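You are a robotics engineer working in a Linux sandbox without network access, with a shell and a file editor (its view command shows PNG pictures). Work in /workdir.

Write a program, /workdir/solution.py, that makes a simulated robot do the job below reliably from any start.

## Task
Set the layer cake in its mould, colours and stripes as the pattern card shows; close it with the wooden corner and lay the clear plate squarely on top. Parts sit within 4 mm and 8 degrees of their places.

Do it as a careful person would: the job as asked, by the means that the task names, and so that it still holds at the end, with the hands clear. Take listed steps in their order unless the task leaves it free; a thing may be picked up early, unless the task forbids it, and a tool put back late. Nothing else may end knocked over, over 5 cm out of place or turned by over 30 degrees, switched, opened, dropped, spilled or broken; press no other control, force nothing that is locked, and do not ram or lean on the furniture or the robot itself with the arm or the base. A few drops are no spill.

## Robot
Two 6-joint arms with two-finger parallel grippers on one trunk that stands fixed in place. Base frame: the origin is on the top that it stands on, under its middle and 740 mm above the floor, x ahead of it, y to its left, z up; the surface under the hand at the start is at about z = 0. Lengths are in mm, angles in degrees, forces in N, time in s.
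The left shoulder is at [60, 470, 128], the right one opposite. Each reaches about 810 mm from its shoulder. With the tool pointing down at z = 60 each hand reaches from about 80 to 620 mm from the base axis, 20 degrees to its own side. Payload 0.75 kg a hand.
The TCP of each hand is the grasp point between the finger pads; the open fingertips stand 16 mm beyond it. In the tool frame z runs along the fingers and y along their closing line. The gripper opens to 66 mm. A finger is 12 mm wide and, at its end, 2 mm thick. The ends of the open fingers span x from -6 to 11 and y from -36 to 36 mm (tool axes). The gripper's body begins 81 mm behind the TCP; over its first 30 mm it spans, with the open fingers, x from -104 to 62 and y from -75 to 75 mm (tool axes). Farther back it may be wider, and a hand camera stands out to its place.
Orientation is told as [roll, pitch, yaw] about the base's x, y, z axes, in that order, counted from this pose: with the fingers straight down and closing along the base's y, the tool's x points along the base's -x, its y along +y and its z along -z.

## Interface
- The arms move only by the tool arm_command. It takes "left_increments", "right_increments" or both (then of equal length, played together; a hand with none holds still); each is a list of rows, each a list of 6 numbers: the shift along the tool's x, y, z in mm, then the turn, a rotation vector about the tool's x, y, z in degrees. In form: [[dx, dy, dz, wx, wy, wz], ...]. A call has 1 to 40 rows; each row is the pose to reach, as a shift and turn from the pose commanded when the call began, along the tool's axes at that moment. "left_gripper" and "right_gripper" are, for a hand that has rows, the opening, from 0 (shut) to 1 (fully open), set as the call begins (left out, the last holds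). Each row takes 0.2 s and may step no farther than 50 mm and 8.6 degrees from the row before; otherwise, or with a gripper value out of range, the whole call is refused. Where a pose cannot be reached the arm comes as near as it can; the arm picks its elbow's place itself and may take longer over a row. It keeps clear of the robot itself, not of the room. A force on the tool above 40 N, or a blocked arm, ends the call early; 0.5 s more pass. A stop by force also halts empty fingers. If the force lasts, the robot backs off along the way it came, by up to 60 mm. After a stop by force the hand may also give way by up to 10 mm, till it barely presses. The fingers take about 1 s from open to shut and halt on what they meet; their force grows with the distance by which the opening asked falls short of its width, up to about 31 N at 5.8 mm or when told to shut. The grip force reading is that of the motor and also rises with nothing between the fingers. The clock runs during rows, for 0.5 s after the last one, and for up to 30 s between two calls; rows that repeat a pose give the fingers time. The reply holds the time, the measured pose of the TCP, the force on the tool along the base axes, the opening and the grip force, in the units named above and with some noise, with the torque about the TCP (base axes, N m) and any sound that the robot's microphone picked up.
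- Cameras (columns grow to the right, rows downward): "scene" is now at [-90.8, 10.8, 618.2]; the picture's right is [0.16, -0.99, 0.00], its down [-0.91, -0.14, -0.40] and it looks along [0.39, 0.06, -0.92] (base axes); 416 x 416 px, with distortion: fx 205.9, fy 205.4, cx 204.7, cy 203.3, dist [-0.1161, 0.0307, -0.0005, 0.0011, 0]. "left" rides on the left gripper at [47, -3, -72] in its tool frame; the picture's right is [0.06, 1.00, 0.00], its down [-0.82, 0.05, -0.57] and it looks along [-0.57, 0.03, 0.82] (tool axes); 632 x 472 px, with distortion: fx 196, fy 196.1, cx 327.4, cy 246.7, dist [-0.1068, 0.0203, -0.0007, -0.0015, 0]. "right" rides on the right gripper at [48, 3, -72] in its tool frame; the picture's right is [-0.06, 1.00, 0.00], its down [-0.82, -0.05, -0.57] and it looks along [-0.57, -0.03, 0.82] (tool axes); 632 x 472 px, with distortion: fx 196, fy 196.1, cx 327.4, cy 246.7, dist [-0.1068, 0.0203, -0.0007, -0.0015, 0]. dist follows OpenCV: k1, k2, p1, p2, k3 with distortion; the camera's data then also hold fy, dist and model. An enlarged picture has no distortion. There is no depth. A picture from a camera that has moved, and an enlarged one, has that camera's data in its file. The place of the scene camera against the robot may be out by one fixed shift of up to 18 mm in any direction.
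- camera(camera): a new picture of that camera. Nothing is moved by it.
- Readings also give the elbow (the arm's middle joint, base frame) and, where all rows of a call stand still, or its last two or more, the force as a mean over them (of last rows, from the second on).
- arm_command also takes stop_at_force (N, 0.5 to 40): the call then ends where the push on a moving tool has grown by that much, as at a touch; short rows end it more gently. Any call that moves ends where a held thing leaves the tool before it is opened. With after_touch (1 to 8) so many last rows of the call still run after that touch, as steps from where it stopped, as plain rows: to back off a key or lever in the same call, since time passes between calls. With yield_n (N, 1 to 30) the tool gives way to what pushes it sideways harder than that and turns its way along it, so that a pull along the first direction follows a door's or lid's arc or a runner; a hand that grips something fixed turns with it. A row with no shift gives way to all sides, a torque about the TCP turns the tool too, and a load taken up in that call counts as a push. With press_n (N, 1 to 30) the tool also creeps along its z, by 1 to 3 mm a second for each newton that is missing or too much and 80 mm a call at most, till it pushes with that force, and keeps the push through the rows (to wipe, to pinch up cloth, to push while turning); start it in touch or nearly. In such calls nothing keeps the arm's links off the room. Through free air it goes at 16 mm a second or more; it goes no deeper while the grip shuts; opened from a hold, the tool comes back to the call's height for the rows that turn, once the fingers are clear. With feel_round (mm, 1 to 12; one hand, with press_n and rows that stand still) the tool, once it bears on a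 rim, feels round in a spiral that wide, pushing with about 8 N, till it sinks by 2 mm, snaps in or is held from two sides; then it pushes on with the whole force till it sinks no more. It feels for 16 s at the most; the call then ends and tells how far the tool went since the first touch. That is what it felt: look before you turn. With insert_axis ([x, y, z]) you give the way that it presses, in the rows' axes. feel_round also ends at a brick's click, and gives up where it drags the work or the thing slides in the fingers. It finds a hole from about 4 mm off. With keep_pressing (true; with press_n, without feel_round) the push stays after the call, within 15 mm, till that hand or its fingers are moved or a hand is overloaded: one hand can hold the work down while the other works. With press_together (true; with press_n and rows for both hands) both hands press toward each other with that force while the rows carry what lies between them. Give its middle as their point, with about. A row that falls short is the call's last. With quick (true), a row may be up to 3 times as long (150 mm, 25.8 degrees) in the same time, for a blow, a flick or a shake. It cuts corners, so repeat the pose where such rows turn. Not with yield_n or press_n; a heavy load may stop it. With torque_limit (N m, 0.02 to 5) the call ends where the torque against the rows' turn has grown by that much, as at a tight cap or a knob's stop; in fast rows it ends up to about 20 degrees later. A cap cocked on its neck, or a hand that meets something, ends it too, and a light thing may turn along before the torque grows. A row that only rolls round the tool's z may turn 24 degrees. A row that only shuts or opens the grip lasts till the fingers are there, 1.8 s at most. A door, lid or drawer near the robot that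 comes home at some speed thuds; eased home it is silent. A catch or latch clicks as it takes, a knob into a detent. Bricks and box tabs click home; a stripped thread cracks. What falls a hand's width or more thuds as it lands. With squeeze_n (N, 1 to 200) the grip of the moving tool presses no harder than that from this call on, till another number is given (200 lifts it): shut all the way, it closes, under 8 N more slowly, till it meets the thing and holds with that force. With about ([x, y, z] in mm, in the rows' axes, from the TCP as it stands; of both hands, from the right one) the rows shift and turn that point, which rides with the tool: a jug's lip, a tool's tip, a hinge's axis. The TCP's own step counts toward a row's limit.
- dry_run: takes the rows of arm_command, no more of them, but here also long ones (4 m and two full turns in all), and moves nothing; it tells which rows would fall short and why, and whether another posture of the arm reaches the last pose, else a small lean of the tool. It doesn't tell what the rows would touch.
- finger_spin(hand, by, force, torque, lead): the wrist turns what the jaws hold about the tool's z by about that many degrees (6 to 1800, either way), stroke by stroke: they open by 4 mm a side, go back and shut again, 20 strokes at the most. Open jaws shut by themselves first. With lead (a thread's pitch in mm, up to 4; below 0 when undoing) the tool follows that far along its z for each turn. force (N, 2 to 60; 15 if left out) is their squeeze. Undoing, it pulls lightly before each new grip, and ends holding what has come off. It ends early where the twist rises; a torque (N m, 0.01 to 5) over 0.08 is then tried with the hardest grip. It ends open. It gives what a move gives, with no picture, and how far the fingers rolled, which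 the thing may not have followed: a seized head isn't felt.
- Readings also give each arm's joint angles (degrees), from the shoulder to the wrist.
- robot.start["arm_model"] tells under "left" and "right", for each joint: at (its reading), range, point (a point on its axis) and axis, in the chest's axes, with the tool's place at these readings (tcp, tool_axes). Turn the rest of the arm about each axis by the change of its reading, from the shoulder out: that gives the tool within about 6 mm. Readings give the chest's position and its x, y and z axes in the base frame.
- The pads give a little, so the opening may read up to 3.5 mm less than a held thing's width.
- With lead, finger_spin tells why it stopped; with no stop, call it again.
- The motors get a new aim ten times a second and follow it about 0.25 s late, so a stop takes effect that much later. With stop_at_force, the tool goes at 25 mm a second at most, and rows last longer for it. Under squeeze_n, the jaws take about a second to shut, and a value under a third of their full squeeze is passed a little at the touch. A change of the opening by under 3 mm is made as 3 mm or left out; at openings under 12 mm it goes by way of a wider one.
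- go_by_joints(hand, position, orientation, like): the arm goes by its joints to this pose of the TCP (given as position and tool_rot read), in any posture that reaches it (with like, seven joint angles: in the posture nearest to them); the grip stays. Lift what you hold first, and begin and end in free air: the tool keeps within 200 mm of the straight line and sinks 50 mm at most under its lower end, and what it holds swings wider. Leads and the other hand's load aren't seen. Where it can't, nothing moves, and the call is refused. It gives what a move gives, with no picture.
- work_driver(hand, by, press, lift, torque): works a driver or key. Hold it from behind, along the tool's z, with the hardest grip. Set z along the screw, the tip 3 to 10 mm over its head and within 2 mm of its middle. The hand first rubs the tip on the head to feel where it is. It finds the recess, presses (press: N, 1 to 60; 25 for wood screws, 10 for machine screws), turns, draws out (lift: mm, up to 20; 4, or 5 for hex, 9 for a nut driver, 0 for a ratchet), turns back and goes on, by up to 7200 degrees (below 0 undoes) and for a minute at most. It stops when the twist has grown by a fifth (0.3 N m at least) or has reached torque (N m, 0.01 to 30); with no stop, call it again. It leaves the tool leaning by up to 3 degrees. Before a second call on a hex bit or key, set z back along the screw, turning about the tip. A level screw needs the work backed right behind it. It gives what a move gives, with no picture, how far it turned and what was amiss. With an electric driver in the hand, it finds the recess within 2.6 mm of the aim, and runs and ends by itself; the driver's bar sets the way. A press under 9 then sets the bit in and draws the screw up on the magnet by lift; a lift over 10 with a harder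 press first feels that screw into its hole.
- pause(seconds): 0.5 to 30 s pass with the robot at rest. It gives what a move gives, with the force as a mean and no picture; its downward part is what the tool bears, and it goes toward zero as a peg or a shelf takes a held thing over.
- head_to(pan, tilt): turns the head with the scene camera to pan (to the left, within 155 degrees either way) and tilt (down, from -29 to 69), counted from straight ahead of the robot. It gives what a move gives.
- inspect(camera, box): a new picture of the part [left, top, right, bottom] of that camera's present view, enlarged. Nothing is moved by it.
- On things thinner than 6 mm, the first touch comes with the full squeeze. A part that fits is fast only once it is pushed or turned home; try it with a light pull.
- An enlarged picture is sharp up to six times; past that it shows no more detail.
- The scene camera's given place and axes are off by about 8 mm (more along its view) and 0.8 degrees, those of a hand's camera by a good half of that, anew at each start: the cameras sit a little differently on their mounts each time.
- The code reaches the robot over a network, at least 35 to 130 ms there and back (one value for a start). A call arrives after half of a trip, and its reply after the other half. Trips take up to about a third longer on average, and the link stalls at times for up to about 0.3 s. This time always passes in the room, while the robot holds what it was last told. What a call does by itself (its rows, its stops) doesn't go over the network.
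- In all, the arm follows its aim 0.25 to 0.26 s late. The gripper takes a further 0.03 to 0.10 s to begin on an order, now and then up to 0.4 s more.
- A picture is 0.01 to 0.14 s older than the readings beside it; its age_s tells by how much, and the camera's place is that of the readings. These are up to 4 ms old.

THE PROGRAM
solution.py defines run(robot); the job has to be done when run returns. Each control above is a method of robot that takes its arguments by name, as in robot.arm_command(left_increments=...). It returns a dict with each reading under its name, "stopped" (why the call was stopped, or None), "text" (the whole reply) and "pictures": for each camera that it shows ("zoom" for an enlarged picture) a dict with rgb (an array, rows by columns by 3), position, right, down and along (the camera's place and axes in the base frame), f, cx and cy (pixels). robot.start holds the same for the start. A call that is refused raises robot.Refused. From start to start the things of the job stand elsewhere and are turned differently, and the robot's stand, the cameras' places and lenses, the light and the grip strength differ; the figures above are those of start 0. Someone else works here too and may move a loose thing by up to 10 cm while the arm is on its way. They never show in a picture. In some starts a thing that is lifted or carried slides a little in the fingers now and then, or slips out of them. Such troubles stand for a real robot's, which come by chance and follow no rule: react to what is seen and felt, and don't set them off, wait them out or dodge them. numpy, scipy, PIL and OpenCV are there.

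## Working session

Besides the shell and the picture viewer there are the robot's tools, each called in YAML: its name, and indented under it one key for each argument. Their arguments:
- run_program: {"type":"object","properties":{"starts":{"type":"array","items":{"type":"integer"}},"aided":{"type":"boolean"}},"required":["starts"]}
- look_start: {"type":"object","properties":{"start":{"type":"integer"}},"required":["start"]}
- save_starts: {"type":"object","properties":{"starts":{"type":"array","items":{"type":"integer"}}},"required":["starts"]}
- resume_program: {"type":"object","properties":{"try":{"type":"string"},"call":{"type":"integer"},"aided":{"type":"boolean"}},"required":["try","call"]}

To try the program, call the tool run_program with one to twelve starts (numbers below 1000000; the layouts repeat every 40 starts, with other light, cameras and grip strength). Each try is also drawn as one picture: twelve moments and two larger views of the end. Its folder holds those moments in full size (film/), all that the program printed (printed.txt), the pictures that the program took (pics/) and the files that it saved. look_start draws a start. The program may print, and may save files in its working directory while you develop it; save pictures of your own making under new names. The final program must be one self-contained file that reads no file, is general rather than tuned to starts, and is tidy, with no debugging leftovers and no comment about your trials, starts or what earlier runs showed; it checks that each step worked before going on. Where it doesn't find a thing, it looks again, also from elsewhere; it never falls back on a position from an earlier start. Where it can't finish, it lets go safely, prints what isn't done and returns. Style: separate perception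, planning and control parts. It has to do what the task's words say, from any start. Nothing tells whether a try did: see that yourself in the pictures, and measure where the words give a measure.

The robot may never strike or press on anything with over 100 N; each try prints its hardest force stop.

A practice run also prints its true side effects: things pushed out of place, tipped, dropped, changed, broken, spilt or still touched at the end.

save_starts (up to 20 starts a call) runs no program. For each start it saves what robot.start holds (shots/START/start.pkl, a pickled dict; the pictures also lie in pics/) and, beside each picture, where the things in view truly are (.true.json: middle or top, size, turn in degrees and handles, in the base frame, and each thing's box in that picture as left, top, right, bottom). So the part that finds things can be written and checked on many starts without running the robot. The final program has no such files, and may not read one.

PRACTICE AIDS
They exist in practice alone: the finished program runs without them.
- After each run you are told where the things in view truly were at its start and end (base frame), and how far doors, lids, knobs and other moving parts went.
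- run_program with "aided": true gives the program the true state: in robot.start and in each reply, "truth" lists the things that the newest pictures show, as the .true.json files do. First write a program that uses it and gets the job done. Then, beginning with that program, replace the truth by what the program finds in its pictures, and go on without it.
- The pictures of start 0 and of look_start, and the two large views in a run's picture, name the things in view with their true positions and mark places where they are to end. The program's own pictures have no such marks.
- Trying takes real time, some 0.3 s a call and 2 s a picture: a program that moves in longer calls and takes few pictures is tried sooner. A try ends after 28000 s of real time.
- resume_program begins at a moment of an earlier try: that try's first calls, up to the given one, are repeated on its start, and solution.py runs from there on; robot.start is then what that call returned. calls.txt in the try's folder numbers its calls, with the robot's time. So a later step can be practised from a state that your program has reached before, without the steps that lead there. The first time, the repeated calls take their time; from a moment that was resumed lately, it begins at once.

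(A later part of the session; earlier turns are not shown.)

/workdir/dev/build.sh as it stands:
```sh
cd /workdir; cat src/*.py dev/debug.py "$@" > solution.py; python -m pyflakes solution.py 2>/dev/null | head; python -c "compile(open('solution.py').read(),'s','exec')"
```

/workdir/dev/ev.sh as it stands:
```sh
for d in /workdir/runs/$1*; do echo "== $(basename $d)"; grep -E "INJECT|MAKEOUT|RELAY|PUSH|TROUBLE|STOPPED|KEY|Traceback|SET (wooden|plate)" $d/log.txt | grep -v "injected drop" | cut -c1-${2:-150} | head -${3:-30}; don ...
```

```bash
cd /workdir; cat src/80_job.py
```

```text
# ----------------------------------------------------------------------------------------------
# Control, part 2: the steps of the job
# ----------------------------------------------------------------------------------------------

class Job:
    def __init__(self, robot):
        self.arms = [Arm(robot, side) for side in ("left", "right")]
        self.eyes = {arm: HandEye(robot, arm) for arm in self.arms}
        self.head = HeadEye(robot)
        self.scene = Scene()
        self.is_prepared = False

    # Getting about

    def travel(self, arm, goal, speed=160.0, gap=None):
        """Takes a hand straight up, till it and its load are above all things, and over to the goal."""
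        for other in self.arms:
            if other is not arm:
                self.park(other)
        self.cross(arm, goal, speed, gap)

    def cross(self, arm, goal, speed=160.0, gap=None):
        lowest = arm.held_level() if arm.held else arm.tip[2, 3] - 15
        clear = self.scene.clear_height()
        start = above(arm.tip, max(0.0, clear - lowest))
        if lowest < clear - 8:
            arm.move(start, speed=70)
        extra = clear - CARRY_HEIGHT
        over = route(start, raised(goal, extra))
        arm.move(*over, *([goal] if extra else []), speed=speed, gap=gap)

    def park(self, arm):
        """Takes a hand to its side, out of the other hand's way and of the scene camera's view."""
        goal = shift(230, 470 if arm.side == "left" else -470, 190) @ DOWN
        if norm(arm.tip[:3, 3] - goal[:3, 3]) > 40:
            self.cross(arm, goal)

    def look_from_above(self, place):
        """Has the arm that does it most easily hover over a place with open fingers; returns that arm."""
        choices = [(arm, shift(*place) @ turn(z=yaw) @ turn(y=pitch) @ DOWN, (pitch / 10) ** 2 + abs(yaw) / 45)
                   for arm in self.arms if not arm.held for yaw in (0, -60, 60) for pitch in (0, -20)]
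        arm, tip, cost = min(((arm, tip, cost + strain(arm, self.scene, tip, 0)) for arm, tip, cost in choices),
                             key=lambda choice: choice[2])
        if cost == np.inf:
            raise Trouble(f"no hand can look at {np.round(place)}")
        self.travel(arm, tip, gap=OPENING)
        return arm

    # Looking

    def prepare(self):
        for arm in self.arms:
            self.park(arm)
            for gap in (60, 45, 30):
                arm.grip(gap)
                if self.eyes[arm].find_fingers():
                    break
            else:
                raise Trouble(f"the {arm.side} fingers can't be made out")
        self.is_prepared = True

    def survey(self):
        """Clears the view and finds all things anew, from other angles and with a hand's camera if need be."""
        scene = self.scene
        for arm in self.arms:
            self.secure(arm)
            self.park(arm)
            arm.drift.forget_latest()
            if arm.held:
                self.eyes[arm].check_hold(self.eyes[arm].view(wide=not arm.held.colour), [])
        for attempt in range(len(self.head.AIMS)):
            try:
                self.head.survey(scene, attempt)
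            except Trouble:
                if attempt == len(self.head.AIMS) - 1:
                    raise
                continue
            if scene.unknown() or not scene.missing():
                return
        for y in (scene.mould.place[1], 200, -200, 380, -380):
            self.eyes[self.look_from_above((scene.mould.place[0] + 30, y, 160))].search(scene)
            if scene.unknown() or not scene.missing():
                return
        raise Trouble(f"the {' and the '.join(scene.missing())} can't be found")

    def look_at_block(self, arm, block, wide=False):
        eye = self.eyes[arm]
        if not eye.locate_block(eye.view(wide), self.scene, block):
            block.is_known = False
            raise Trouble(f"the {block.name} isn't where it was")

    def look_at_part(self, arm, part):
        eye = self.eyes[arm]
        if not eye.locate_part(eye.view(wide=True), self.scene, part):
            raise Trouble(f"the {part.name} isn't where it was")

    def look_at_mould(self, arm, wide=False, anew=False, others=()):
        eye = self.eyes[arm]
        view = eye.view(wide)
        if not eye.locate_mould(view, self.scene, others):
            raise Trouble("the mould isn't where it was")
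        if arm.held and not eye.check_hold(view, self.scene.set_in_mould(), anew):
            raise Trouble(f"the {arm.held.name} doesn't lie in the fingers as it did")
        return view

    def look_at_result(self, arm, thing, guesses):
        """Measures how a thing lies in the mould that should lie there as one of the guesses has it."""
        thing.pose = self.scene.mould.pose @ guesses[0]
        view = self.look_at_mould(arm, wide=not thing.colour, others=[thing])
        if not self.eyes[arm].find_in_mould(view, self.scene, thing, [self.scene.mould.pose @ pose for pose in guesses]):
            raise Trouble(f"the {thing.name} isn't where it was set")
        return self.scene.in_mould(thing)

    # Taking and letting go

    def take(self, arm, thing, grasp):
        arm.held, arm.hold, arm.source = thing, inv(arm.tip) @ thing.pose, thing.pose
        self.scene.held.add(thing)
        width = thing.width(grasp[:3, 1])
        arm.grip(0, squeeze=CAKE_SQUEEZE if thing.colour else WOOD_SQUEEZE, rows=3)
        if not width - 7 < arm.gap < width + 2:
            raise Trouble(f"the fingers didn't shut on the {thing.name}")

    def let_go(self, arm, gap, rise=18.0):
        """Opens the fingers to the gap, and fully once they have risen clear."""
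        self.scene.held.discard(arm.held)
        arm.held = None
        arm.grip(gap, rows=2)
        arm.move(raised(arm.tip, rise), speed=25)
        arm.move(raised(arm.tip, 30), gap=OPENING)

    def secure(self, arm):
        """After a mishap: lets go of a thing that has hardly been lifted, or else feels whether it is still held."""
        if arm.held:
            arm.held.pose = arm.tip @ arm.hold
            if norm(arm.held.place - arm.source[:3, 3]) < 8:
                return self.let_go(arm, arm.gap + 10)
            arm.grip(0, rows=2)
            if arm.gap < 8:
                self.scene.held.discard(arm.held)
                arm.held = None

    def put_down(self, arm):
        """Sets what is held on a bare place, a block on a tray and a part on the table, or else where it was."""
        thing, scene, eye = arm.held, self.scene, self.eyes[arm]
        tip = plan_put_down(arm, scene, thing, arm.hold)[0] if thing.colour else plan_put_back(arm, scene)
        if tip is None:
            tip = arm.source @ inv(arm.hold)
        goal = tip @ arm.hold
        self.travel(arm, raised(tip, CARRY_HEIGHT - TRAY_TOP), speed=110)
        for height in (25, 8):
            view = eye.view(wide=True)
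            eye.locate_near(view, scene, tip[:3, 3])
            eye.check_hold(view, [])
            arm.move(raised(goal, height) @ inv(arm.hold), speed=60)
        arm.settle(raised(goal, 1.5) @ inv(arm.hold), within=2.0)
        self.let_go(arm, arm.gap + 16, rise=25)

    # The blocks

    def pick_block(self, transfer):
        arm, block, grasp = transfer.arm, transfer.block, transfer.grasp
        planned = block.pose
        self.travel(arm, above(block.pose @ grasp, max(35, CARRY_HEIGHT - block.level)), gap=transfer.gap)
        for height, speed in ((GRIP_DEPTH + 14, 110), (4, 50), (None, None)):
            self.look_at_block(arm, block, wide=speed == 110)
            change = step_between(planned, block.pose)
            if norm(change[:3]) > 6 or norm(change[3:]) > 15:
                raise Trouble(f"the {block.name} lies otherwise than planned for")
            if height:
                arm.move(above(block.pose @ grasp, height), speed=speed)
        arm.settle(block.pose @ grasp, within=0.8)
        self.scene.loose.remove(block)
        self.take(arm, block, grasp)

    def set_block(self, transfer, cell):
        arm, block, setting, scene = transfer.arm, transfer.block, transfer.setting, self.scene
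        turned = setting.heading - 90 * round(yaw_of(transfer.grasp @ DOWN) / 90)

        def tip_for(height, aside=0.0):
            foot = shift(*resting_place(scene, cell) - aside, FLOOR + height) @ leaning(setting) @ turn(z=turned)
            return scene.mould.pose @ foot @ inv(arm.hold)

        self.travel(arm, tip_for(CARRY_HEIGHT - FLOOR, 4), speed=110)
        self.look_at_mould(arm, wide=True, anew=True)
        arm.move(tip_for(BLOCK_HEIGHT + 8, 4), speed=50)
        self.look_at_mould(arm, anew=True)
        arm.move(tip_for(BLOCK_HEIGHT + 4, 4), tip_for(6, 3.5), speed=50)
        self.look_at_mould(arm)
        arm.move(tip_for(3, 1.5), speed=40)
        for _ in range(3):
            self.look_at_mould(arm)
            if arm.is_at(tip_for(0.6), 0.6, 1.0, 1.2, arm.hold[:3, 3]):
                break
            arm.settle(tip_for(0.6), 0.35, 0.8, 0.9, arm.hold[:3, 3])
        self.let_go(arm, BLOCK + 4.5)
        aimed = flat(*resting_place(scene, cell), FLOOR, turned)
        self.enter(arm, block, cell, [shift(*aside) @ aimed for aside in ((0, 0), (-3, 0), (0, -3), (-6, 0), (0, -6))])

    def enter(self, arm, block, cell, guesses):
        """Counts a block as part of the cake if it is seen to stand in its cell."""
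        self.scene.cake.pop(cell, None)
        measured = self.look_at_result(arm, block, guesses)
        if not fits_cell(self.scene, block, cell):
            raise Trouble(f"the {block.name} doesn't stand as it should")
        block.pose = self.scene.mould.pose @ flat(*measured[:2, 3], FLOOR, yaw_of(measured))
        self.scene.cake[cell] = block

    def push_home(self, cell):
        """Pushes a block that stands out from its neighbours up to them, with the tips of the shut fingers."""
        scene, block = self.scene, self.scene.cake[cell]
        for _ in range(3):
            pose = scene.in_mould(block)
            out = resting_place(scene, cell) - pose[:2, 3]
            if out.max() < 1.8 and abs(wrap(yaw_of(pose), 90)) < 4:
                return
            axis = int(out.argmax())
            arm, before, after = plan_push(self.arms, scene, cell, axis)
            if not arm:
                return
            self.travel(arm, raised(before, 55), gap=OPENING)
            self.look_at_mould(arm, wide=True)
            arm.move(raised(before, 25), speed=60)
            self.look_at_mould(arm)
            arm.grip(0, rows=3)
            arm.settle(before, within=1.0)
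            arm.settle(after, within=0.4)
            arm.move(before, raised(before, 25), speed=40)
            arm.move(raised(before, 55), gap=OPENING)
            home = flat(*pose[:2, 3] + out * np.eye(2)[axis], FLOOR, 90 * round(yaw_of(pose) / 90))
            self.enter(arm, block, cell, [home, nudged(pose, step_between(pose, home) / 2), pose])

    def lay_block(self, cell):
        transfer = plan_transfer(self.arms, self.scene, cell)
        if not transfer.arm:
            return self.relay(transfer.block)
        self.pick_block(transfer)
        self.set_block(transfer, cell)
        self.push_home(cell)

    def relay(self, block):
        """Brings a block to a bare place on a tray, and stands it up if that can be done in one go."""
        transfer = plan_relay(self.arms, self.scene, block)
        self.pick_block(transfer)
        self.put_down(transfer.arm)
        self.survey()

    def examine(self, block):
        """Finds how a block lies by looking at it from three sides; forgets it if it can't be made out."""
        scene, views = self.scene, []
        arm = self.look_from_above((*block.middle[:2], max(scene.clear_height() + 25, block.middle[2] + 70)))
        over = arm.tip
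        for aside in ((0, 60), (55, 0), (0, -60)):
            tip = shift(*(over[:3, :2] @ aside)[:2]) @ over
            arm.move(tip if strain(arm, scene, tip, 0) < np.inf else over)
            views.append(self.eyes[arm].view(wide=True))
            self.eyes[arm].locate_near(views[-1], scene, block.place)
        block.is_known = make_out_block(views, block, scene.around(block))
        if not block.is_known:
            scene.loose.remove(block)
            return
        cell = next((cell for cell in CELLS if cell not in scene.cake and fits_cell(scene, block, cell)), None)
        if cell:
            scene.loose.remove(block)
            self.enter(arm, block, cell, [scene.in_mould(block)])
            self.push_home(cell)

    # The wooden corner and the plate

    def fetch(self, part, grasps, goal):
        """Has an arm take the wooden corner or the plate and lift it, unless one holds it; returns that arm."""
        for arm in self.arms:
            if arm.held is part:
                return arm
        arm, grasp, gap = plan_part(self.arms, self.scene, part, grasps, LEG_WIDTH, goal)
        self.travel(arm, above(part.pose @ grasp, max(45, 90 - part.level)), gap=gap)
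        for height in (30, 4):
            self.look_at_part(arm, part)
            arm.move(above(part.pose @ grasp, height), speed=70)
        self.look_at_part(arm, part)
        arm.settle(part.pose @ grasp, within=0.7)
        self.take(arm, part, grasp)
        arm.move(raised(arm.tip, 25), speed=50)
        if not self.eyes[arm].check_hold(self.eyes[arm].view(wide=True), self.scene.set_in_mould(), anew=True):
            raise Trouble(f"the {part.name} hasn't come up with the fingers")
        return arm

    def close_mould(self):
        """Brings the corner in against the cake, sets its holes on the pins and lets it slide down them."""
        scene, corner = self.scene, self.scene.corner
        if corner not in scene.held and is_on_pins(scene):
            return self.press_corner()
        arm = self.fetch(corner, corner_grasps(), corner_over_pins(PIN_TOP - FLOOR))

        def tip_for(height, aside=0.0):
            return scene.mould.pose @ corner_over_pins(height, aside) @ inv(arm.hold)

        self.travel(arm, tip_for(CARRY_HEIGHT - FLOOR, 20), speed=90)
        for height, aside in ((34, 10), (PIN_TOP - FLOOR + 3, 3)):
            self.look_at_mould(arm, wide=True, anew=True)
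            arm.move(tip_for(height, aside), speed=40)
        for _ in range(4):
            self.look_at_mould(arm, wide=True)
            goal, holes = tip_for(PIN_TOP - FLOOR + 2.5), apply(arm.hold, HOLES.mean(0))
            if arm.is_at(goal, 0.45, 1.5, 1.5, holes):
                break
            arm.settle(goal, 0.3, 1.2, 1.2, holes)
        tips = apply(tip_for(0), finger_points(arm.gap))[:, 2].min()
        arm.move(raised(tip_for(0), max(FLOOR + BLOCK_HEIGHT + 1.2 - tips, PIN_TOP - FLOOR - 6)), speed=10)
        self.let_go(arm, LEG_WIDTH + 8, rise=25)
        self.check_corner(arm)

    def check_corner(self, arm):
        scene = self.scene
        guesses = [raised(CORNER_SEAT, height) for height in (0, 7, 14, 21)]
        guesses += [corner_over_pins(height, tip=tip) for tip in (-16, -8, 6) for height in (21, 14, 7)]
        scene.closed = is_seated(self.look_at_result(arm, scene.corner, guesses), CORNER_SEAT, 3, 3.5)

    def press_corner(self):
        """Presses the corner down its pins where it is highest."""
        scene, corner = self.scene, self.scene.corner
        tops = apply(corner.pose, [(*point, LEG_HEIGHT) for point in ((75, -13), (-13, 75), (-12, -12))])
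        top = tops[tops[:, 2].argmax()]
        arm = self.look_from_above(top + (0, 0, 50))
        self.check_corner(arm)
        if scene.closed:
            return
        tip = arm.tip
        tip[:3, 3] = top
        arm.move(raised(tip, 20), gap=0)
        arm.settle(raised(tip, 4), within=0.7)
        arm.press(raised(tip, FLOOR + LEG_HEIGHT - 4 - top[2]), 12.0)
        arm.move(raised(tip, 25), speed=40)
        arm.move(raised(tip, 50), gap=OPENING)
        self.check_corner(arm)

    def cover_cake(self):
        scene, plate = self.scene, self.scene.plate
        arm = self.fetch(plate, plate_grasps(), PLATE_SEAT)

        def tip_for(height):
            return scene.mould.pose @ raised(PLATE_SEAT, height) @ inv(arm.hold)

        self.travel(arm, tip_for(CARRY_HEIGHT - PLATE_SEAT[2, 3]), speed=90)
        for height in (8, 3):
            self.look_at_mould(arm, wide=True)
            arm.move(tip_for(height), speed=40)
        self.look_at_mould(arm, wide=True)
        arm.settle(tip_for(0.7), within=0.5, point=arm.hold[:3, 3])
        self.let_go(arm, 2 * KNOB_RADIUS + 14, rise=15)
        guesses = [shift(*aside) @ PLATE_SEAT for aside in [(0, 0), *circle(5, 6)]]
        scene.covered = is_seated(self.look_at_result(arm, plate, guesses), PLATE_SEAT, 2.5, 4)

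    # The whole

    def advance(self):
        """Takes the step that is due."""
        scene = self.scene
        cell = next((cell for cell in CELLS if cell not in scene.cake), None)
        strays = [block for block in scene.loose if scene.is_stray(block)]
        laden = [arm for arm in self.arms if arm.held and (cell or arm.held.colour)]
        if laden:
            self.put_down(laden[0])
            self.survey()
        elif scene.unknown():
            self.examine(scene.unknown()[0])
        elif strays:
            self.relay(max(strays, key=lambda block: block.middle[2]))
        elif scene.missing():
            raise Trouble(f"the {' and the '.join(scene.missing())} can't be made out")
        elif cell:
            self.lay_block(cell)
        elif not scene.closed:
            self.close_mould()
        else:
            self.cover_cake()

    def work(self):
        """Goes on step by step till all is done, and looks at everything anew after each mishap."""
        mishaps, is_surveyed = 0, False
        for _ in range(MOST_STEPS):
            try:
                if not self.is_prepared:
                    self.prepare()
                if not is_surveyed or not self.scene.undone():
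                    self.survey()
                    if not self.scene.undone():
                        return
                is_surveyed = True
                self.advance()
            except Trouble as trouble:
                print(f"Looking again, as {trouble}.")
                mishaps, is_surveyed = mishaps + 1, False
                if mishaps == MOST_MISHAPS:
                    return

    def withdraw(self):
        """Leaves the hands empty and clear."""
        for arm in self.arms:
            try:
                self.secure(arm)
                if arm.held:
                    self.put_down(arm)
                self.park(arm)
            except Trouble as trouble:
                print(f"The {arm.side} hand stays where it is, as {trouble}.")


def run(robot):
    job = Job(robot)
    job.work()
    job.withdraw()
    undone = job.scene.undone()
    print(f"Not done: {'; '.join(undone)}." if undone else "The cake is set, closed and covered.")
```

```bash
cd /workdir; sh dev/build.sh dev/inj.py; cat dev/debug.py
```

```text
# ---- development hooks ----
import pickle, os, time, traceback
np.set_printoptions(suppress=True, precision=2, linewidth=250)
_L = open('log.txt', 'w'); _N = [0]; _CLOCK = [0.0]; _KEYS = set()
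def log(*a): print(f'{_CLOCK[0]:6.1f}', *a, file=_L); _L.flush()
def _overlay(view, bodies, others=()):
    im = np.clip(view.rgb[..., ::-1], 0, 255).astype(np.uint8)
    try:
        m = Marks(view, bodies, others)
        f, n, c = m.measure(view, 2.5); p = m.locate(view)[1]; e = abs(((f - p) * n).sum(1))
        for u, a, b in zip(p, e, c):
            cv2.circle(im, tuple(int(round(v)) for v in u), 1, (255, 0, 255) if b <= .1 else (0, 255, 0) if a < .6 else (0, 255, 255) if a < 1.2 else (0, 0, 255), -1)
    except Exception: pass
    return im
def _state(bodies): return [(getattr(b, 'colour', None), len(b.solids), len(b.edges), b.pose.copy()) for b in bodies]
_note = Arm.note
def note(self, reply):
    _CLOCK[0] = reply['clock']; _note(self, reply); self.force = reply[self.side + '_force']; self.gf = reply[self.side + '_grasp_force']
    for k in reply:
        if not k.startswith(('left_', 'right_', 'left joints', 'right joints', 'chest', 'head', 'pictures', 'text', 'clock', 'stopped', 'arm_model')): log('KEY', k, reply[k])
    if reply['stopped']: log('STOPPED', reply['stopped'], 'call', _CALLS[0], 'gap', self.gap, self.gf, 'tip', self.tip[:3, 3])
Arm.note = note
_view = HandEye.view
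def view(self, *a, **k):
    v = _view(self, *a, **k); _N[0] += 1; v.n = _N[0]; os.makedirs('looks', exist_ok=True)
    if self.arm.held and not self.arm.held.colour or a or k: pickle.dump(dict(rgb=np.clip(v.rgb, 0, 255).astype(np.uint8), f=v.f, centre=v.centre, pose=v.pose.copy(), bodies=_state(_JOB[0].scene.things()), riders=_state(v.carried()), gap=self.arm.gap), open(f'looks/{v.n:03d}w.pkl', 'wb'))
    pass; v.believed = v.pose.copy(); return v
HandEye.view = view
_locate = HandEye.locate
def locate(self, view, anchors, play, *a, **k):
    t = time.process_time(); tip = self.arm.tip
    dump = dict(rgb=np.clip(view.rgb, 0, 255).astype(np.uint8), f=view.f, centre=view.centre, pose=view.pose.copy(), bodies=_state(play), anchors=[b in anchors for b in play], riders=_state(view.carried()), gap=self.arm.gap)
    ok = _locate(self, view, anchors, play, *a, **k)
    os.makedirs('looks', exist_ok=True); dump['after'] = (view.pose.copy(), _state(play)); pickle.dump(dump, open(f'looks/{view.n:03d}.pkl', 'wb'))
    cv2.imwrite(f'looks/{view.n:03d}.jpg', _overlay(view, list(play), a[0] if a else ()))
    n = sum(b.seen for b in anchors)
    log(f' look {view.n} {self.arm.side[0]} ok={int(ok)} m={sum(b.seen * b.match for b in anchors) / max(n, 1):.2f}/{n:.0f} tip', self.arm.tip[:3, 3].round(1), 'corr', step_between(tip, self.arm.tip), f't={time.process_time() - t:.1f}')
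    return ok
HandEye.locate = locate
_hold = HandEye.check_hold
def check_hold(self, view, others, *a, **k):
    h = self.arm.hold; ok = _hold(self, view, others, *a, **k); held = view.held
    r = dict(view.riders); del view.riders[held]; cv2.imwrite(f'looks/{view.n:03d}h.jpg', _overlay(view, [held], others)); view.riders = r
    log(f'   hold ok={int(ok)} m={held.match:.2f}/{held.seen:.0f} change', step_between(h, self.arm.hold), 'gap', self.arm.gap, self.arm.gf)
    return ok
HandEye.check_hold = check_hold
_plan = plan_transfer
def plan_transfer(arms, scene, cell, *a):
    t = time.process_time(); r = _plan(arms, scene, cell, *a)
    if r.arm: log('PLAN', cell, r.arm.side, r.block.colour, r.block.place.round(), 'pickyaw', round(yaw_of(r.block.pose @ r.grasp @ DOWN)), tuple(r.setting)[:3], r.gap, round(r.cost, 1), f't={time.process_time() - t:.1f}')
    return r
_pr = plan_relay
def plan_relay(arms, scene, block):
    t = time.process_time(); r = _pr(arms, scene, block); tip = block.pose @ r.grasp
    log('RELAY', r.arm.side, block.name, block.middle.round(), 'lean', round(lean_of(block.pose)), 'tip yaw', round(yaw_of(tip @ DOWN)), 'tilt', round(lean_of(tip)), r.gap, round(r.cost, 1), f't={time.process_time() - t:.1f}')
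    return r
_pp = plan_push
def plan_push(arms, scene, cell, axis):
    r = _pp(arms, scene, cell, axis); log('PUSH', cell, axis, r[0] and (r[0].side, round(yaw_of(r[1] @ DOWN)), round(lean_of(r[1])))); return r
_mo = make_out_block
def make_out_block(views, block, others):
    t = time.process_time(); was = block.middle
    pickle.dump(dict(views=[dict(rgb=np.clip(v.rgb, 0, 255).astype(np.uint8), f=v.f, centre=v.centre, pose=v.pose.copy(), riders=_state(v.carried()), gap=66) for v in views], block=_state([block])[0], others=_state(others)), open(f'looks/{views[0].n:03d}mo.pkl', 'wb'))
    ok = _mo(views, block, others)
    log('MAKEOUT', views[0].n, int(ok), block.name, was.round(), '->', block.middle.round(1), 'lean', round(lean_of(block.pose)), 'up', block.pose[2, :3], f'm={block.match:.2f} t={time.process_time() - t:.1f}')
    cv2.imwrite(f'looks/{views[0].n:03d}mo.jpg', np.hstack([_overlay(v, [block], others) for v in views])); return ok
_settle = Arm.settle
def settle(self, goal, within=0.4, higher=1.0, lower=1.0, point=(0, 0, 0)):
    n = _CALLS[0]; _settle(self, goal, within, higher, lower, point)
    log('   settle', _CALLS[0] - n, apply(self.tip, point) - apply(goal, point), step_between(goal, self.tip)[3:])
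Arm.settle = settle
_M = open('moves.txt', 'w'); _fl = Friction.learn
def flearn(self, way, miss):
    a = [a for a in _JOB[0].arms if a.friction is self][0]
    print(a.side, _CLOCK[0], *np.r_[a.joints, way, miss, (self.learnt + self.recent).ravel(), a.chain.radius(a.read)].round(3), file=_M); _M.flush(); _fl(self, way, miss)
Friction.learn = flearn
_grip = Arm.grip
def grip(self, gap, *a, **k):
    job = _JOB[0]
    _grip(self, gap, *a, **k); log('  grip', gap, '->', self.gap, self.gf)
Arm.grip = grip
def _cake(job):
    for r in range(4):
        o = []
        for c in range(4):
            if (r, c) in job.scene.cake:
                p = job.scene.in_mould(job.scene.cake[r, c]); d = p[:2, 3] - cell_place((r, c)); o.append(f'({d[0]:5.1f},{d[1]:5.1f},{wrap(yaw_of(p), 90):5.1f})')
        if o: log('   cake', *o)
_lm = HandEye.find_in_mould
def find_in_mould(self, view, scene, thing, guesses):
    ok = _lm(self, view, scene, thing, guesses)
    p = scene.in_mould(thing); log('  SET', thing.name, int(ok), p[:3, 3], 'lean', round(lean_of(p), 1), 'yaw', round(wrap(yaw_of(p), 90), 1), f'm={thing.match:.2f}/{thing.seen:.0f}')
    cv2.imwrite(f'looks/{view.n:03d}h.jpg', _overlay(view, [thing], [b for b in scene.set_in_mould() if b is not thing]))
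    return ok
HandEye.find_in_mould = find_in_mould
_pt = plate_turn
def plate_turn(*a):
    r = _pt(*a); log('   rim', np.round(r, 2)); return r
_JOB = [None]; _init = Job.__init__
_CALLS = [0]
class _Robot:
    def __init__(self, robot):
        self._r = robot; self.Refused = robot.Refused; self.start = robot.start
        if RESUME: self.start = pickle.load(open(RESUME.rsplit('/', 1)[0] + '/start.pkl', 'rb'))
        pickle.dump(dict(self.start), open('start.pkl', 'wb'))
    def __getattr__(self, name):
        def call(**k):
            r = getattr(self._r, name)(**k); _CALLS[0] += 1; _CLOCK[0] = r.get('clock', _CLOCK[0]); return r
        return call
class _Loader(pickle.Unpickler):
    def persistent_load(self, p): return self.robot if p == 'robot' else None if p == 'paint' else globals()[p[6:]]
def _save(job, tag):
    log('STATE', tag, _CALLS[0])
    try:
        with open(f'state_{_CALLS[0]}.pkl', 'wb') as f: _Saver2(f).dump(({k: v for k, v in job.__dict__.items() if not callable(v)}, _CALLS[0]))
    except Exception: log(traceback.format_exc())
def _blank(name): return object.__new__(globals()[name])
class _Saver2(pickle.Pickler):
    def persistent_id(self, o):
        if isinstance(o, _Robot): return 'robot'
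        if o is _blank: return 'class _blank'
        if callable(o) and getattr(o, '__name__', '') == 'paint': return 'paint'
    def reducer_override(self, o):
        n = type(o).__name__
        if globals().get(n) is type(o) and hasattr(o, '__dict__') and type(o).__module__ == Job.__module__: return _blank, (n,), o.__dict__
        return NotImplemented
RESUME = None
def init(self, robot):
    _JOB[0] = self; robot = _Robot(robot); _init(self, robot)
    if RESUME:
        l = _Loader(open(RESUME, 'rb')); l.robot = robot; d, _CALLS[0] = l.load(); self.__dict__.update(d)
        for b in [*self.scene.loose, *self.scene.cake.values()]: b.solids, b.edges = (lambda n: (n.solids, n.edges))(block_body(b.pose, b.colour))
        s = self.scene
        if s.corner: s.corner.solids = corner_body(s.corner.pose).solids
        for b in s.held:
            if b.colour: b.solids = block_body(b.pose, b.colour).solids
        def once(): del self.survey
        self.survey = once
for _name in ('lay_block', 'close_mould', 'cover_cake', 'put_down', 'examine', 'relay'):
    def _wrap(f, tag):
        def g(self, *a, **k): _save(self, (tag, *[x for x in a if isinstance(x, tuple)])); return f(self, *a, **k)
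        return g
    setattr(Job, _name, _wrap(getattr(Job, _name), _name))
Job.__init__ = init
_hv = HeadEye.view
def hview(self, *a):
    v = _hv(self, *a); _N[0] += 1; os.makedirs('looks', exist_ok=True); self_n = _N[0]; _HV[:] = [v, self_n]
    pickle.dump(dict(rgb=np.clip(v.rgb, 0, 255).astype(np.uint8), f=v.f, centre=v.centre, pose=v.pose.copy(), read=v.read), open(f'looks/{self_n:03d}head.pkl', 'wb'))
    with open(f'looks/{self_n:03d}scene.pkl', 'wb') as f: _Saver2(f).dump(_JOB[0].scene)
    return v
HeadEye.view = hview; _HV = []
_hs = HeadEye.survey
def hsurvey(self, scene, attempt):
    t = time.process_time(); old = list(scene.loose)
    try: _hs(self, scene, attempt)
    finally:
        v, n = _HV; cv2.imwrite(f'looks/{n:03d}head.jpg', _overlay(v, scene.things(), trays_under(scene.loose)))
        log('SURVEY', n, attempt, 'mould', scene.mould and (scene.mould.place.round(1), round(yaw_of(scene.mould.pose), 1)), 'loose', len(scene.loose), 'min match', round(min([b.match for b in scene.loose] or [1]), 2), f't={time.process_time() - t:.1f}',
            [(b.colour, b.middle.round(), round(lean_of(b.pose)), round(b.match, 2), int(b.is_known)) for b in scene.loose if old and b not in old or lean_of(b.pose) > 10 or not b.is_known])
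HeadEye.survey = hsurvey
_tinit = Trouble.__init__
def tinit(self, *a): log('TROUBLE', *a); _tinit(self, *a)
Trouble.__init__ = tinit
_run = run
def run(robot):
    try: _run(robot)
    finally:
        job = _JOB[0]
        if job.scene.mould: _cake(job)
        for a in job.arms: log(a.side, 'fingers', a.fingers[:3, 3], 'learnt', a.friction.learnt.ravel())
```

run_program:
  starts: [25,26,28,29]

```text
start 25: the program ran to its end; ended at 937 s after 565 calls; force stops 0; side effects: none; picture: runs/027_start25/film.png
truly, at the start (base frame, mm): cake mould middle [260.0, 76.0, 26.0], turned -92.0 degrees; striped cake block middle [256.0, 399.0, 27.0], turned -7.0 degrees; striped cake block middle [266.0, -323.0, 27.0], turned -87.0 degrees; striped cake block middle [291.0, 261.0, 27.0], turned -105.0 degrees; striped cake block middle [270.0, 460.0, 27.0], turned -4.0 degrees; striped cake block middle [306.0, 322.0, 27.0], turned -100.0 degrees; striped cake block middle [206.0, -195.0, 27.0], turned -96.0 degrees; striped cake block middle [227.0, 276.0, 27.0], turned -10.0 degrees; striped cake block middle [271.0, -198.0, 27.0], turned 7.0 degrees; striped cake block middle [274.0, -135.0, 27.0], turned -99.0 degrees; striped cake block middle [200.0, -321.0, 27.0], turned -98.0 degrees; striped cake block middle [208.0, -132.0, 27.0], turned -6.0 degrees; striped cake block middle [269.0, -260.0, 27.0], turned -93.0 degrees; striped cake block middle [320.0, 383.0, 27.0], turned -96.0 degrees; striped cake block middle [241.0, 337.0, 27.0], turned -95.0 degrees; striped cake block middle [335.0, 445.0, 27.0], turned -99.0 degrees
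truly, at the end (base frame, mm): cake mould middle [260.0, 76.0, 26.0], turned -92.0 degrees; striped cake block middle [256.0, 399.0, 27.0], turned -7.0 degrees; striped cake block middle [272.0, -197.0, 67.0], turned -58.0 degrees; striped cake block middle [302.0, 61.0, 46.0], turned -91.0 degrees; striped cake block middle [303.0, 116.0, 46.0], turned 88.0 degrees; striped cake block middle [305.0, 321.0, 27.0], turned -90.0 degrees; striped cake block middle [273.0, 89.0, 46.0], turned -92.0 degrees; striped cake block middle [227.0, 276.0, 27.0], turned -10.0 degrees; striped cake block middle [271.0, -198.0, 27.0], turned 9.0 degrees; striped cake block middle [301.0, 88.0, 46.0], turned 179.0 degrees; striped cake block middle [200.0, -321.0, 27.0], turned -98.0 degrees; striped cake block middle [274.0, 62.0, 46.0], turned -2.0 degrees; striped cake block middle [269.0, -261.0, 27.0], turned -93.0 degrees; striped cake block middle [300.0, 34.0, 46.0], turned -2.0 degrees; striped cake block middle [275.0, 117.0, 46.0], turned 178.0 degrees; striped cake block middle [335.0, 445.0, 27.0], turned -99.0 degrees
Looking again, as injected drop.
Looking again, as the green block isn't where it was.
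Looking again, as injected drop.
Looking again, as injected drop.
Looking again, as the green block can't be made out.
Looking again, as the green block can't be made out.
Looking again, as the green block can't be made out.
Looking again, as the green block can't be made out.
Looking again, as the green block can't be made out.
Looking again, as the green block can't be made out.
Looking again, as the green block can't be made out.
Looking again, as the green block can't be made out.
Looking again, as the green block can't be made out.
Looking again, as the green block can't be made out.
Looking again, as the green block can't be made out.
Looking again, as the green block can't be made out.
Not done: 9 blocks aren't in the mould; the wooden corner isn't on; the plate isn't on top.

start 26: the program ran to its end; ended at 1342 s after 886 calls; force stops 0; side effects: none; picture: runs/027_start26/film.png
truly, at the start (base frame, mm): cake mould middle [232.0, -6.0, 26.0], turned -98.0 degrees; striped cake block middle [296.0, 305.0, 27.0], turned 9.0 degrees; striped cake block middle [267.0, -358.0, 27.0], turned -81.0 degrees; striped cake block middle [369.0, 183.0, 27.0], turned -89.0 degrees; striped cake block middle [292.0, 368.0, 27.0], turned 13.0 degrees; striped cake block middle [366.0, 246.0, 27.0], turned -83.0 degrees; striped cake block middle [194.0, -236.0, 27.0], turned -90.0 degrees; striped cake block middle [303.0, 179.0, 27.0], turned 7.0 degrees; striped cake block middle [259.0, -232.0, 27.0], turned 13.0 degrees; striped cake block middle [256.0, -169.0, 27.0], turned -93.0 degrees; striped cake block middle [201.0, -362.0, 27.0], turned -93.0 degrees; striped cake block middle [190.0, -173.0, 27.0], turned 0.0 degrees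; striped cake block middle [263.0, -295.0, 27.0], turned -87.0 degrees; striped cake block middle [362.0, 309.0, 27.0], turned -79.0 degrees; striped cake block middle [300.0, 242.0, 27.0], turned -78.0 degrees; striped cake block middle [358.0, 371.0, 27.0], turned -82.0 degrees
truly, at the end (base frame, mm): cake mould middle [232.0, -6.0, 26.0], turned -98.0 degrees; striped cake block middle [197.0, 41.0, 46.0], turned -8.0 degrees; striped cake block middle [224.0, 37.0, 46.0], turned -98.0 degrees; striped cake block middle [213.0, -44.0, 46.0], turned 172.0 degrees; striped cake block middle [186.0, -40.0, 46.0], turned -98.0 degrees; striped cake block middle [271.0, -25.0, 46.0], turned 82.0 degrees; striped cake block middle [248.0, 6.0, 46.0], turned -98.0 degrees; striped cake block middle [221.0, 10.0, 46.0], turned -8.0 degrees; striped cake block middle [189.0, -13.0, 46.0], turned -8.0 degrees; striped cake block middle [240.0, -48.0, 46.0], turned 82.0 degrees; striped cake block middle [217.0, -17.0, 46.0], turned 81.0 degrees; striped cake block middle [244.0, -21.0, 46.0], turned -8.0 degrees; striped cake block middle [193.0, 14.0, 46.0], turned 82.0 degrees; striped cake block middle [279.0, 30.0, 46.0], turned -98.0 degrees; striped cake block middle [251.0, 33.0, 46.0], turned -8.0 degrees; striped cake block middle [275.0, 2.0, 46.0], turned -8.0 degrees
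Looking again, as injected drop.
Looking again, as injected drop.
Looking again, as injected drop.
Looking again, as injected drop.
Looking again, as injected drop.
The cake is set, closed and covered.

start 28: the program ran to its end; ended at 1317 s after 994 calls; force stops 0; side effects: none; picture: runs/027_start28/film.png
truly, at the start (base frame, mm): cake mould middle [171.0, -4.0, 26.0], turned -104.0 degrees; striped cake block middle [231.0, 291.0, 27.0], turned 5.0 degrees; striped cake block middle [327.0, -357.0, 27.0], turned -83.0 degrees; striped cake block middle [294.0, 164.0, 27.0], turned -93.0 degrees; striped cake block middle [232.0, 354.0, 27.0], turned 8.0 degrees; striped cake block middle [296.0, 227.0, 27.0], turned -88.0 degrees; striped cake block middle [258.0, -233.0, 27.0], turned -92.0 degrees; striped cake block middle [228.0, 165.0, 27.0], turned 3.0 degrees; striped cake block middle [324.0, -231.0, 27.0], turned 11.0 degrees; striped cake block middle [322.0, -168.0, 27.0], turned -95.0 degrees; striped cake block middle [261.0, -359.0, 27.0], turned -94.0 degrees; striped cake block middle [256.0, -170.0, 27.0], turned -2.0 degrees; striped cake block middle [326.0, -294.0, 27.0], turned -89.0 degrees; striped cake block middle [297.0, 290.0, 27.0], turned -83.0 degrees; striped cake block middle [230.0, 228.0, 27.0], turned -83.0 degrees; striped cake block middle [298.0, 353.0, 27.0], turned -86.0 degrees
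truly, at the end (base frame, mm): cake mould middle [171.0, -4.0, 26.0], turned -104.0 degrees; striped cake block middle [221.0, 27.0, 46.0], turned 76.0 degrees; striped cake block middle [168.0, 41.0, 46.0], turned -104.0 degrees; striped cake block middle [195.0, 33.0, 46.0], turned 166.0 degrees; striped cake block middle [202.0, -55.0, 46.0], turned 166.0 degrees; striped cake block middle [146.0, -42.0, 46.0], turned -14.0 degrees; striped cake block middle [188.0, 6.0, 46.0], turned -104.0 degrees; striped cake block middle [161.0, 14.0, 46.0], turned -14.0 degrees; striped cake block middle [176.0, -47.0, 46.0], turned 76.0 degrees; striped cake block middle [215.0, 0.0, 46.0], turned -14.0 degrees; striped cake block middle [154.0, -13.0, 46.0], turned -104.0 degrees; striped cake block middle [182.0, -20.0, 46.0], turned -14.0 degrees; striped cake block middle [134.0, 19.0, 46.0], turned -104.0 degrees; striped cake block middle [140.0, 47.0, 46.0], turned -14.0 degrees; striped cake block middle [208.0, -27.0, 46.0], turned 76.0 degrees; striped cake block middle [296.0, 227.0, 27.0], turned -1.0 degrees
Looking again, as injected drop.
Looking again, as the green block isn't where it was.
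Looking again, as injected drop.
Looking again, as injected drop.
Looking again, as injected drop.
Looking again, as injected drop.
Looking again, as the left arm can't reach [278. -12. 116.].
Looking again, as the left arm can't reach [279. -13. 116.].
Looking again, as the left arm can't reach [279. -12. 117.].
Looking again, as the left arm can't reach [279. -12. 117.].
Looking again, as the left arm can't reach [279. -12. 117.].
Looking again, as the left arm can't reach [278. -13. 117.].
Looking again, as the left arm can't reach [280. -12. 117.].
Looking again, as the left arm can't reach [278. -12. 117.].
Looking again, as the left arm can't reach [278. -12. 116.].
Looking again, as the left arm can't reach [280. -12. 117.].
Not done: 2 blocks aren't in the mould; the wooden corner isn't on; the plate isn't on top.

start 29: the program ran to its end; ended at 1487 s after 1027 calls; force stops 0; side effects: none; picture: runs/027_start29/film.png
truly, at the start (base frame, mm): cake mould middle [210.0, -32.0, 26.0], turned -92.0 degrees; striped cake block middle [218.0, 254.0, 27.0], turned 5.0 degrees; striped cake block middle [298.0, -419.0, 27.0], turned -96.0 degrees; striped cake block middle [282.0, 127.0, 27.0], turned -93.0 degrees; striped cake block middle [220.0, 317.0, 27.0], turned 8.0 degrees; striped cake block middle [283.0, 190.0, 27.0], turned -88.0 degrees; striped cake block middle [259.0, -282.0, 27.0], turned -105.0 degrees; striped cake block middle [216.0, 128.0, 27.0], turned 3.0 degrees; striped cake block middle [324.0, -295.0, 27.0], turned -3.0 degrees; striped cake block middle [337.0, -234.0, 27.0], turned -108.0 degrees; striped cake block middle [233.0, -405.0, 27.0], turned -108.0 degrees; striped cake block middle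 [272.0, -220.0, 27.0], turned -15.0 degrees; striped cake block middle [311.0, -357.0, 27.0], turned -102.0 degrees; striped cake block middle [284.0, 253.0, 27.0], turned -83.0 degrees; striped cake block middle [217.0, 191.0, 27.0], turned -83.0 degrees; striped cake block middle [286.0, 316.0, 27.0], turned -86.0 degrees
truly, at the end (base frame, mm): cake mould middle [210.0, -32.0, 26.0], turned -92.0 degrees; striped cake block middle [170.0, 11.0, 46.0], turned -2.0 degrees; striped cake block middle [222.0, -73.0, 46.0], turned -92.0 degrees; striped cake block middle [224.0, 9.0, 46.0], turned 178.0 degrees; striped cake block middle [167.0, -71.0, 46.0], turned -92.0 degrees; striped cake block middle [194.0, -72.0, 46.0], turned 179.0 degrees; striped cake block middle [224.0, -18.0, 46.0], turned -92.0 degrees; striped cake block middle [195.0, -44.0, 46.0], turned -92.0 degrees; striped cake block middle [197.0, 11.0, 46.0], turned 88.0 degrees; striped cake block middle [168.0, -44.0, 46.0], turned 178.0 degrees; striped cake block middle [196.0, -17.0, 46.0], turned -2.0 degrees; striped cake block middle [224.0, -45.0, 46.0], turned -2.0 degrees; striped cake block middle [252.0, -46.0, 46.0], turned -91.0 degrees; striped cake block middle [252.0, 9.0, 46.0], turned -92.0 degrees; striped cake block middle [169.0, -16.0, 46.0], turned -92.0 degrees; striped cake block middle [252.0, -18.0, 46.0], turned -2.0 degrees
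Looking again, as injected drop.
Looking again, as injected drop.
Looking again, as injected drop.
Looking again, as injected drop.
Looking again, as injected drop.
Looking again, as the left arm was stopped: stopped in row 1 (left hand): the held thing left the tool; the commanded pose is now the measured one.
Looking again, as the left arm was stopped: stopped in row 15 (left hand): the held thing left the tool; the commanded pose is now the measured one.
Looking again, as the left arm was stopped: stopped in row 5 (left hand): the held thing left the tool; the commanded pose is now the measured one.
The cake is set, closed and covered.
```

```bash
cd /workdir; sh dev/ev.sh 027 170 26
```

```text
== 027_start25
 105.3 INJECT (0, 1) 0.58 [273.86 -89.61  84.2 ] in mould [  32.2  -159.37   84.2 ]
 134.4 MAKEOUT 18 1 green block [304. -65.  20.] -> [307.1 -65.5  13.6] lean 90 up [ 1. -0. -0.] m=0.99 t=9.8
 134.4 RELAY right green block [307. -65.  14.] lean 90 tip yaw 59 tilt 30 45.0 25.1 t=0.3
 189.0 TROUBLE the green block isn't where it was
 346.8 INJECT (1, 0) 0.14 [291.92 310.09  84.58] in mould [ 37.31 240.82  84.58]
 371.3 MAKEOUT 61 1 orange block [258. 309.  27.] -> [255.5 306.7  30.1] lean 34 up [0.   0.56 0.83] m=0.99 t=9.5
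 371.3 RELAY left orange block [255. 307.  30.] lean 34 tip yaw -33 tilt 15 45.0 3.1 t=0.2
 563.0 INJECT (1, 3) 0.35 [ 255.78 -242.6    86.95] in mould [  19.52 -312.74   86.95]
 585.1 MAKEOUT 103 0 green block [ 273. -211.   27.] -> [ 257.7 -208.3   25.2] lean 90 up [-0.  1.  0.] m=0.48 t=14.7
 585.1 TROUBLE the green block can't be made out
 617.6 MAKEOUT 107 0 green block [ 273. -211.   27.] -> [ 257.6 -208.4   24.7] lean 90 up [-0.  1.  0.] m=0.49 t=13.0
 617.6 TROUBLE the green block can't be made out
 648.4 MAKEOUT 111 0 green block [ 273. -211.   27.] -> [ 258.  -208.5   24.1] lean 90 up [-0.  1.  0.] m=0.49 t=13.2
 648.4 TROUBLE the green block can't be made out
 679.2 MAKEOUT 115 0 green block [ 273. -211.   27.] -> [ 257.6 -208.4   24.6] lean 90 up [-0.  1.  0.] m=0.48 t=16.5
 679.2 TROUBLE the green block can't be made out
 712.9 MAKEOUT 119 0 green block [ 273. -211.   27.] -> [ 257.8 -208.6   23.8] lean 90 up [-0. -1.  0.] m=0.47 t=10.6
 712.9 TROUBLE the green block can't be made out
 740.9 MAKEOUT 123 0 green block [ 273. -211.   27.] -> [ 258.4 -208.6   20. ] lean 90 up [-0.  1. -0.] m=0.53 t=12.4
 740.9 TROUBLE the green block can't be made out
 770.6 MAKEOUT 127 0 green block [ 273. -211.   27.] -> [ 257.7 -208.3   24.5] lean 90 up [-0.  1.  0.] m=0.49 t=12.9
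 770.6 TROUBLE the green block can't be made out
 800.9 MAKEOUT 131 0 green block [ 273. -211.   27.] -> [ 257.8 -208.3   25.4] lean 90 up [-0.  1.  0.] m=0.50 t=12.6
 800.9 TROUBLE the green block can't be made out
 831.7 MAKEOUT 135 0 green block [ 273. -211.   27.] -> [ 257.6 -208.4   25.1] lean 90 up [0. 1. 0.] m=0.49 t=9.7
 831.7 TROUBLE the green block can't be made out
== 027_start26
  87.8 INJECT (0, 1) 0.59 [259.29 -82.12  85.65] in mould [ 41.85 -56.1   85.65]
 112.8 MAKEOUT 17 1 green block [231. -54.  46.] -> [233.4 -55.1  40.7] lean 90 up [ 1. -0. -0.] m=0.98 t=11.1
 112.8 RELAY right green block [233. -55.  41.] lean 90 tip yaw 161 tilt 45 45.0 20.7 t=0.3
 336.7 INJECT (1, 0) 0.59 [283.71  73.82  84.8 ] in mould [ 44.65 101.69  84.8 ]
 362.7 MAKEOUT 57 1 orange block [245. 119.  20.] -> [247.7 120.3  13.4] lean 90 up [ 1. -0.  0.] m=1.00 t=9.5
 362.7 RELAY left orange block [248. 120.  13.] lean 90 tip yaw -77 tilt 30 39.0 24.7 t=0.3
 540.3 INJECT (1, 3) 0.08 [ 250.82 -186.43   86.01] in mould [  47.98 -160.59   86.01]
 565.3 MAKEOUT 98 1 green block [ 244. -135.   27.] -> [ 248.5 -137.1   17.5] lean 78 up [-0.02  0.98 -0.2 ] m=0.95 t=13.3
 565.3 RELAY right green block [ 248. -137.   18.] lean 78 tip yaw 83 tilt 30 45.0 13.7 t=0.3
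 763.9 INJECT (2, 2) 0.6 [ 203.31 -164.27   87.98] in mould [  -2.31 -145.22   87.98]
 789.5 MAKEOUT 138 1 red block [ 206. -133.   27.] -> [ 209.9 -135.2   17.8] lean 78 up [0.98 0.01 0.21] m=0.99 t=11.6
 789.5 RELAY right red block [ 210. -135.   18.] lean 78 tip yaw 97 tilt 30 45.0 13.4 t=0.4
1021.4 INJECT (3, 1) 0.8 [187.31 -27.29  87.56] in mould [-37.05 -11.87  87.56]
1050.6 MAKEOUT 181 1 orange block [184. -25.  46.] -> [181.7 -25.5  45.9] lean 0 up [-0. -0.  1.] m=0.99 t=10.6
1050.6 RELAY left orange block [182. -25.  46.] lean 0 tip yaw 172 tilt 0 45.0 0.1 t=0.2
1288.4   SET wooden corner 1 [-55.61 -56.36  26.  ] lean 0.8 yaw -0.2 m=1.00/142
1333.0   SET plate 1 [ 1.27 -0.41 66.  ] lean 0.0 yaw 0.0 m=0.85/29
== 027_start28
  72.6 INJECT (0, 1) 0.05 [278.83 356.44  85.36] in mould [ 33.57 374.03  85.36]
  74.7 KEY heard thud
  87.6 TROUBLE the green block isn't where it was
 283.0 INJECT (1, 0) 0.73 [190.95  63.1   85.57] in mould [17.21 68.4  85.57]
 308.4 MAKEOUT 54 1 orange block [219. 138.  27.] -> [220.9 138.1  20.3] lean 90 up [ 0. -1.  0.] m=0.99 t=9.6
 308.4 RELAY left orange block [221. 138.  20.] lean 90 tip yaw 45 tilt 30 35.0 38.9 t=0.4
 504.6 INJECT (1, 3) 0.93 [158.25 -48.69  89.22] in mould [ 11.79 -47.9   89.22]
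 532.3 MAKEOUT 96 1 green block [165. -42.  46.] -> [163.8 -42.2  46.3] lean 0 up [0. 0. 1.] m=0.99 t=14.8
 632.7 PUSH (2, 1) 1 ('left', -104, 14)
 683.6 INJECT (2, 2) 0.37 [ 220.   -254.04   87.85] in mould [ 120.07 -232.99   87.85]
 859.9 INJECT (3, 1) 0.33 [ 259.44 -202.42   87.09] in mould [ 146.18 -173.72   87.09]
 861.0 KEY heard thud
 937.2 TROUBLE the left arm can't reach [278. -12. 116.]
 977.7 TROUBLE the left arm can't reach [279. -13. 116.]
1018.7 TROUBLE the left arm can't reach [279. -12. 117.]
1058.5 TROUBLE the left arm can't reach [279. -12. 117.]
1099.8 TROUBLE the left arm can't reach [279. -12. 117.]
1138.4 TROUBLE the left arm can't reach [278. -13. 117.]
1178.9 TROUBLE the left arm can't reach [280. -12. 117.]
1219.1 TROUBLE the left arm can't reach [278. -12. 117.]
1261.6 TROUBLE the left arm can't reach [278. -12. 116.]
1302.1 TROUBLE the left arm can't reach [280. -12. 117.]
== 027_start29
  79.8 INJECT (0, 1) 0.78 [261.27  -0.78  85.79] in mould [40.56 45.7  85.79]
 111.1 MAKEOUT 17 1 green block [307.  60.  27.] -> [315.7  60.5  12.7] lean 90 up [ 1. -0.  0.] m=0.93 t=10.8
 111.1 RELAY left green block [316.  61.  13.] lean 90 tip yaw 86 tilt 0 58.0 41.3 t=0.5
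 168.3 MAKEOUT 26 1 green block [288. 234.  27.] -> [292.  236.7  20.2] lean 90 up [1. 0. 0.] m=0.99 t=11.1
 168.3 RELAY left green block [292. 237.  20.] lean 90 tip yaw -90 tilt 45 45.0 19.6 t=0.3
 418.1 INJECT (1, 0) 0.19 [284.75  99.87  88.39] in mould [ 61.81 146.89  88.39]
 446.0 MAKEOUT 69 1 orange block [260. 104.  27.] -> [256.9 104.7  20.1] lean 90 up [0. 1. 0.] m=0.98 t=11.7
 446.0 RELAY left orange block [257. 105.  20.] lean 90 tip yaw 177 tilt 38 45.0 21.6 t=0.2
 643.5 PUSH (1, 2) 1 ('right', -91, 14)
 683.1 INJECT (1, 3) 0.69 [ 247.61 -139.54   87.25] in mould [ 30.45 -93.28  87.25]
 709.0 MAKEOUT 114 1 green block [ 249. -169.   20.] -> [ 251.7 -169.    12.7] lean 90 up [1. 0. 0.] m=0.99 t=13.8
 709.0 RELAY right green block [ 252. -169.   13.] lean 90 tip yaw 73 tilt 45 45.0 18.6 t=0.4
 907.4 INJECT (2, 2) 0.17 [220.71 104.25  86.29] in mould [ -2.24 149.59  86.29]
1067.7 INJECT (3, 1) 0.4 [211.   112.36  87.79] in mould [-12.05 157.62  87.79]
1094.2 MAKEOUT 189 1 orange block [243. 113.  27.] -> [246.3 113.   20.3] lean 90 up [0. 1. 0.] m=1.00 t=9.6
1094.2 RELAY left orange block [246. 113.  20.] lean 90 tip yaw -176 tilt 38 45.0 18.7 t=0.4
1321.4   SET wooden corner 1 [-55.5  -56.04  25.52] lean 0.3 yaw 0.2 m=1.00/136
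1355.2 STOPPED stopped in row 1 (left hand): the held thing left the tool; the commanded pose is now the measured one call 928 gap 0.0 24.9 tip [ 41.78 159.63  37.1 ]
1355.2 TROUBLE the left arm was stopped: stopped in row 1 (left hand): the held thing left the tool; the commanded pose is now the measured one
1398.5 STOPPED stopped in row 15 (left hand): the held thing left the tool; the commanded pose is now the measured one call 957 gap 0.0 26.2 tip [211.04 157.75  94.32]
1398.5 TROUBLE the left arm was stopped: stopped in row 15 (left hand): the held thing left the tool; the commanded pose is now the measured one
1428.0 STOPPED stopped in row 5 (left hand): the held thing left the tool; the commanded pose is now the measured one call 979 gap 0.0 25.6 tip [181.4  157.87  93.49]
1428.0 TROUBLE the left arm was stopped: stopped in row 5 (left hand): the held thing left the tool; the commanded pose is now the measured one
1477.5   SET plate 1 [ 0.56 -0.92 66.  ] lean 0.0 yaw 0.0 m=0.84/28
```

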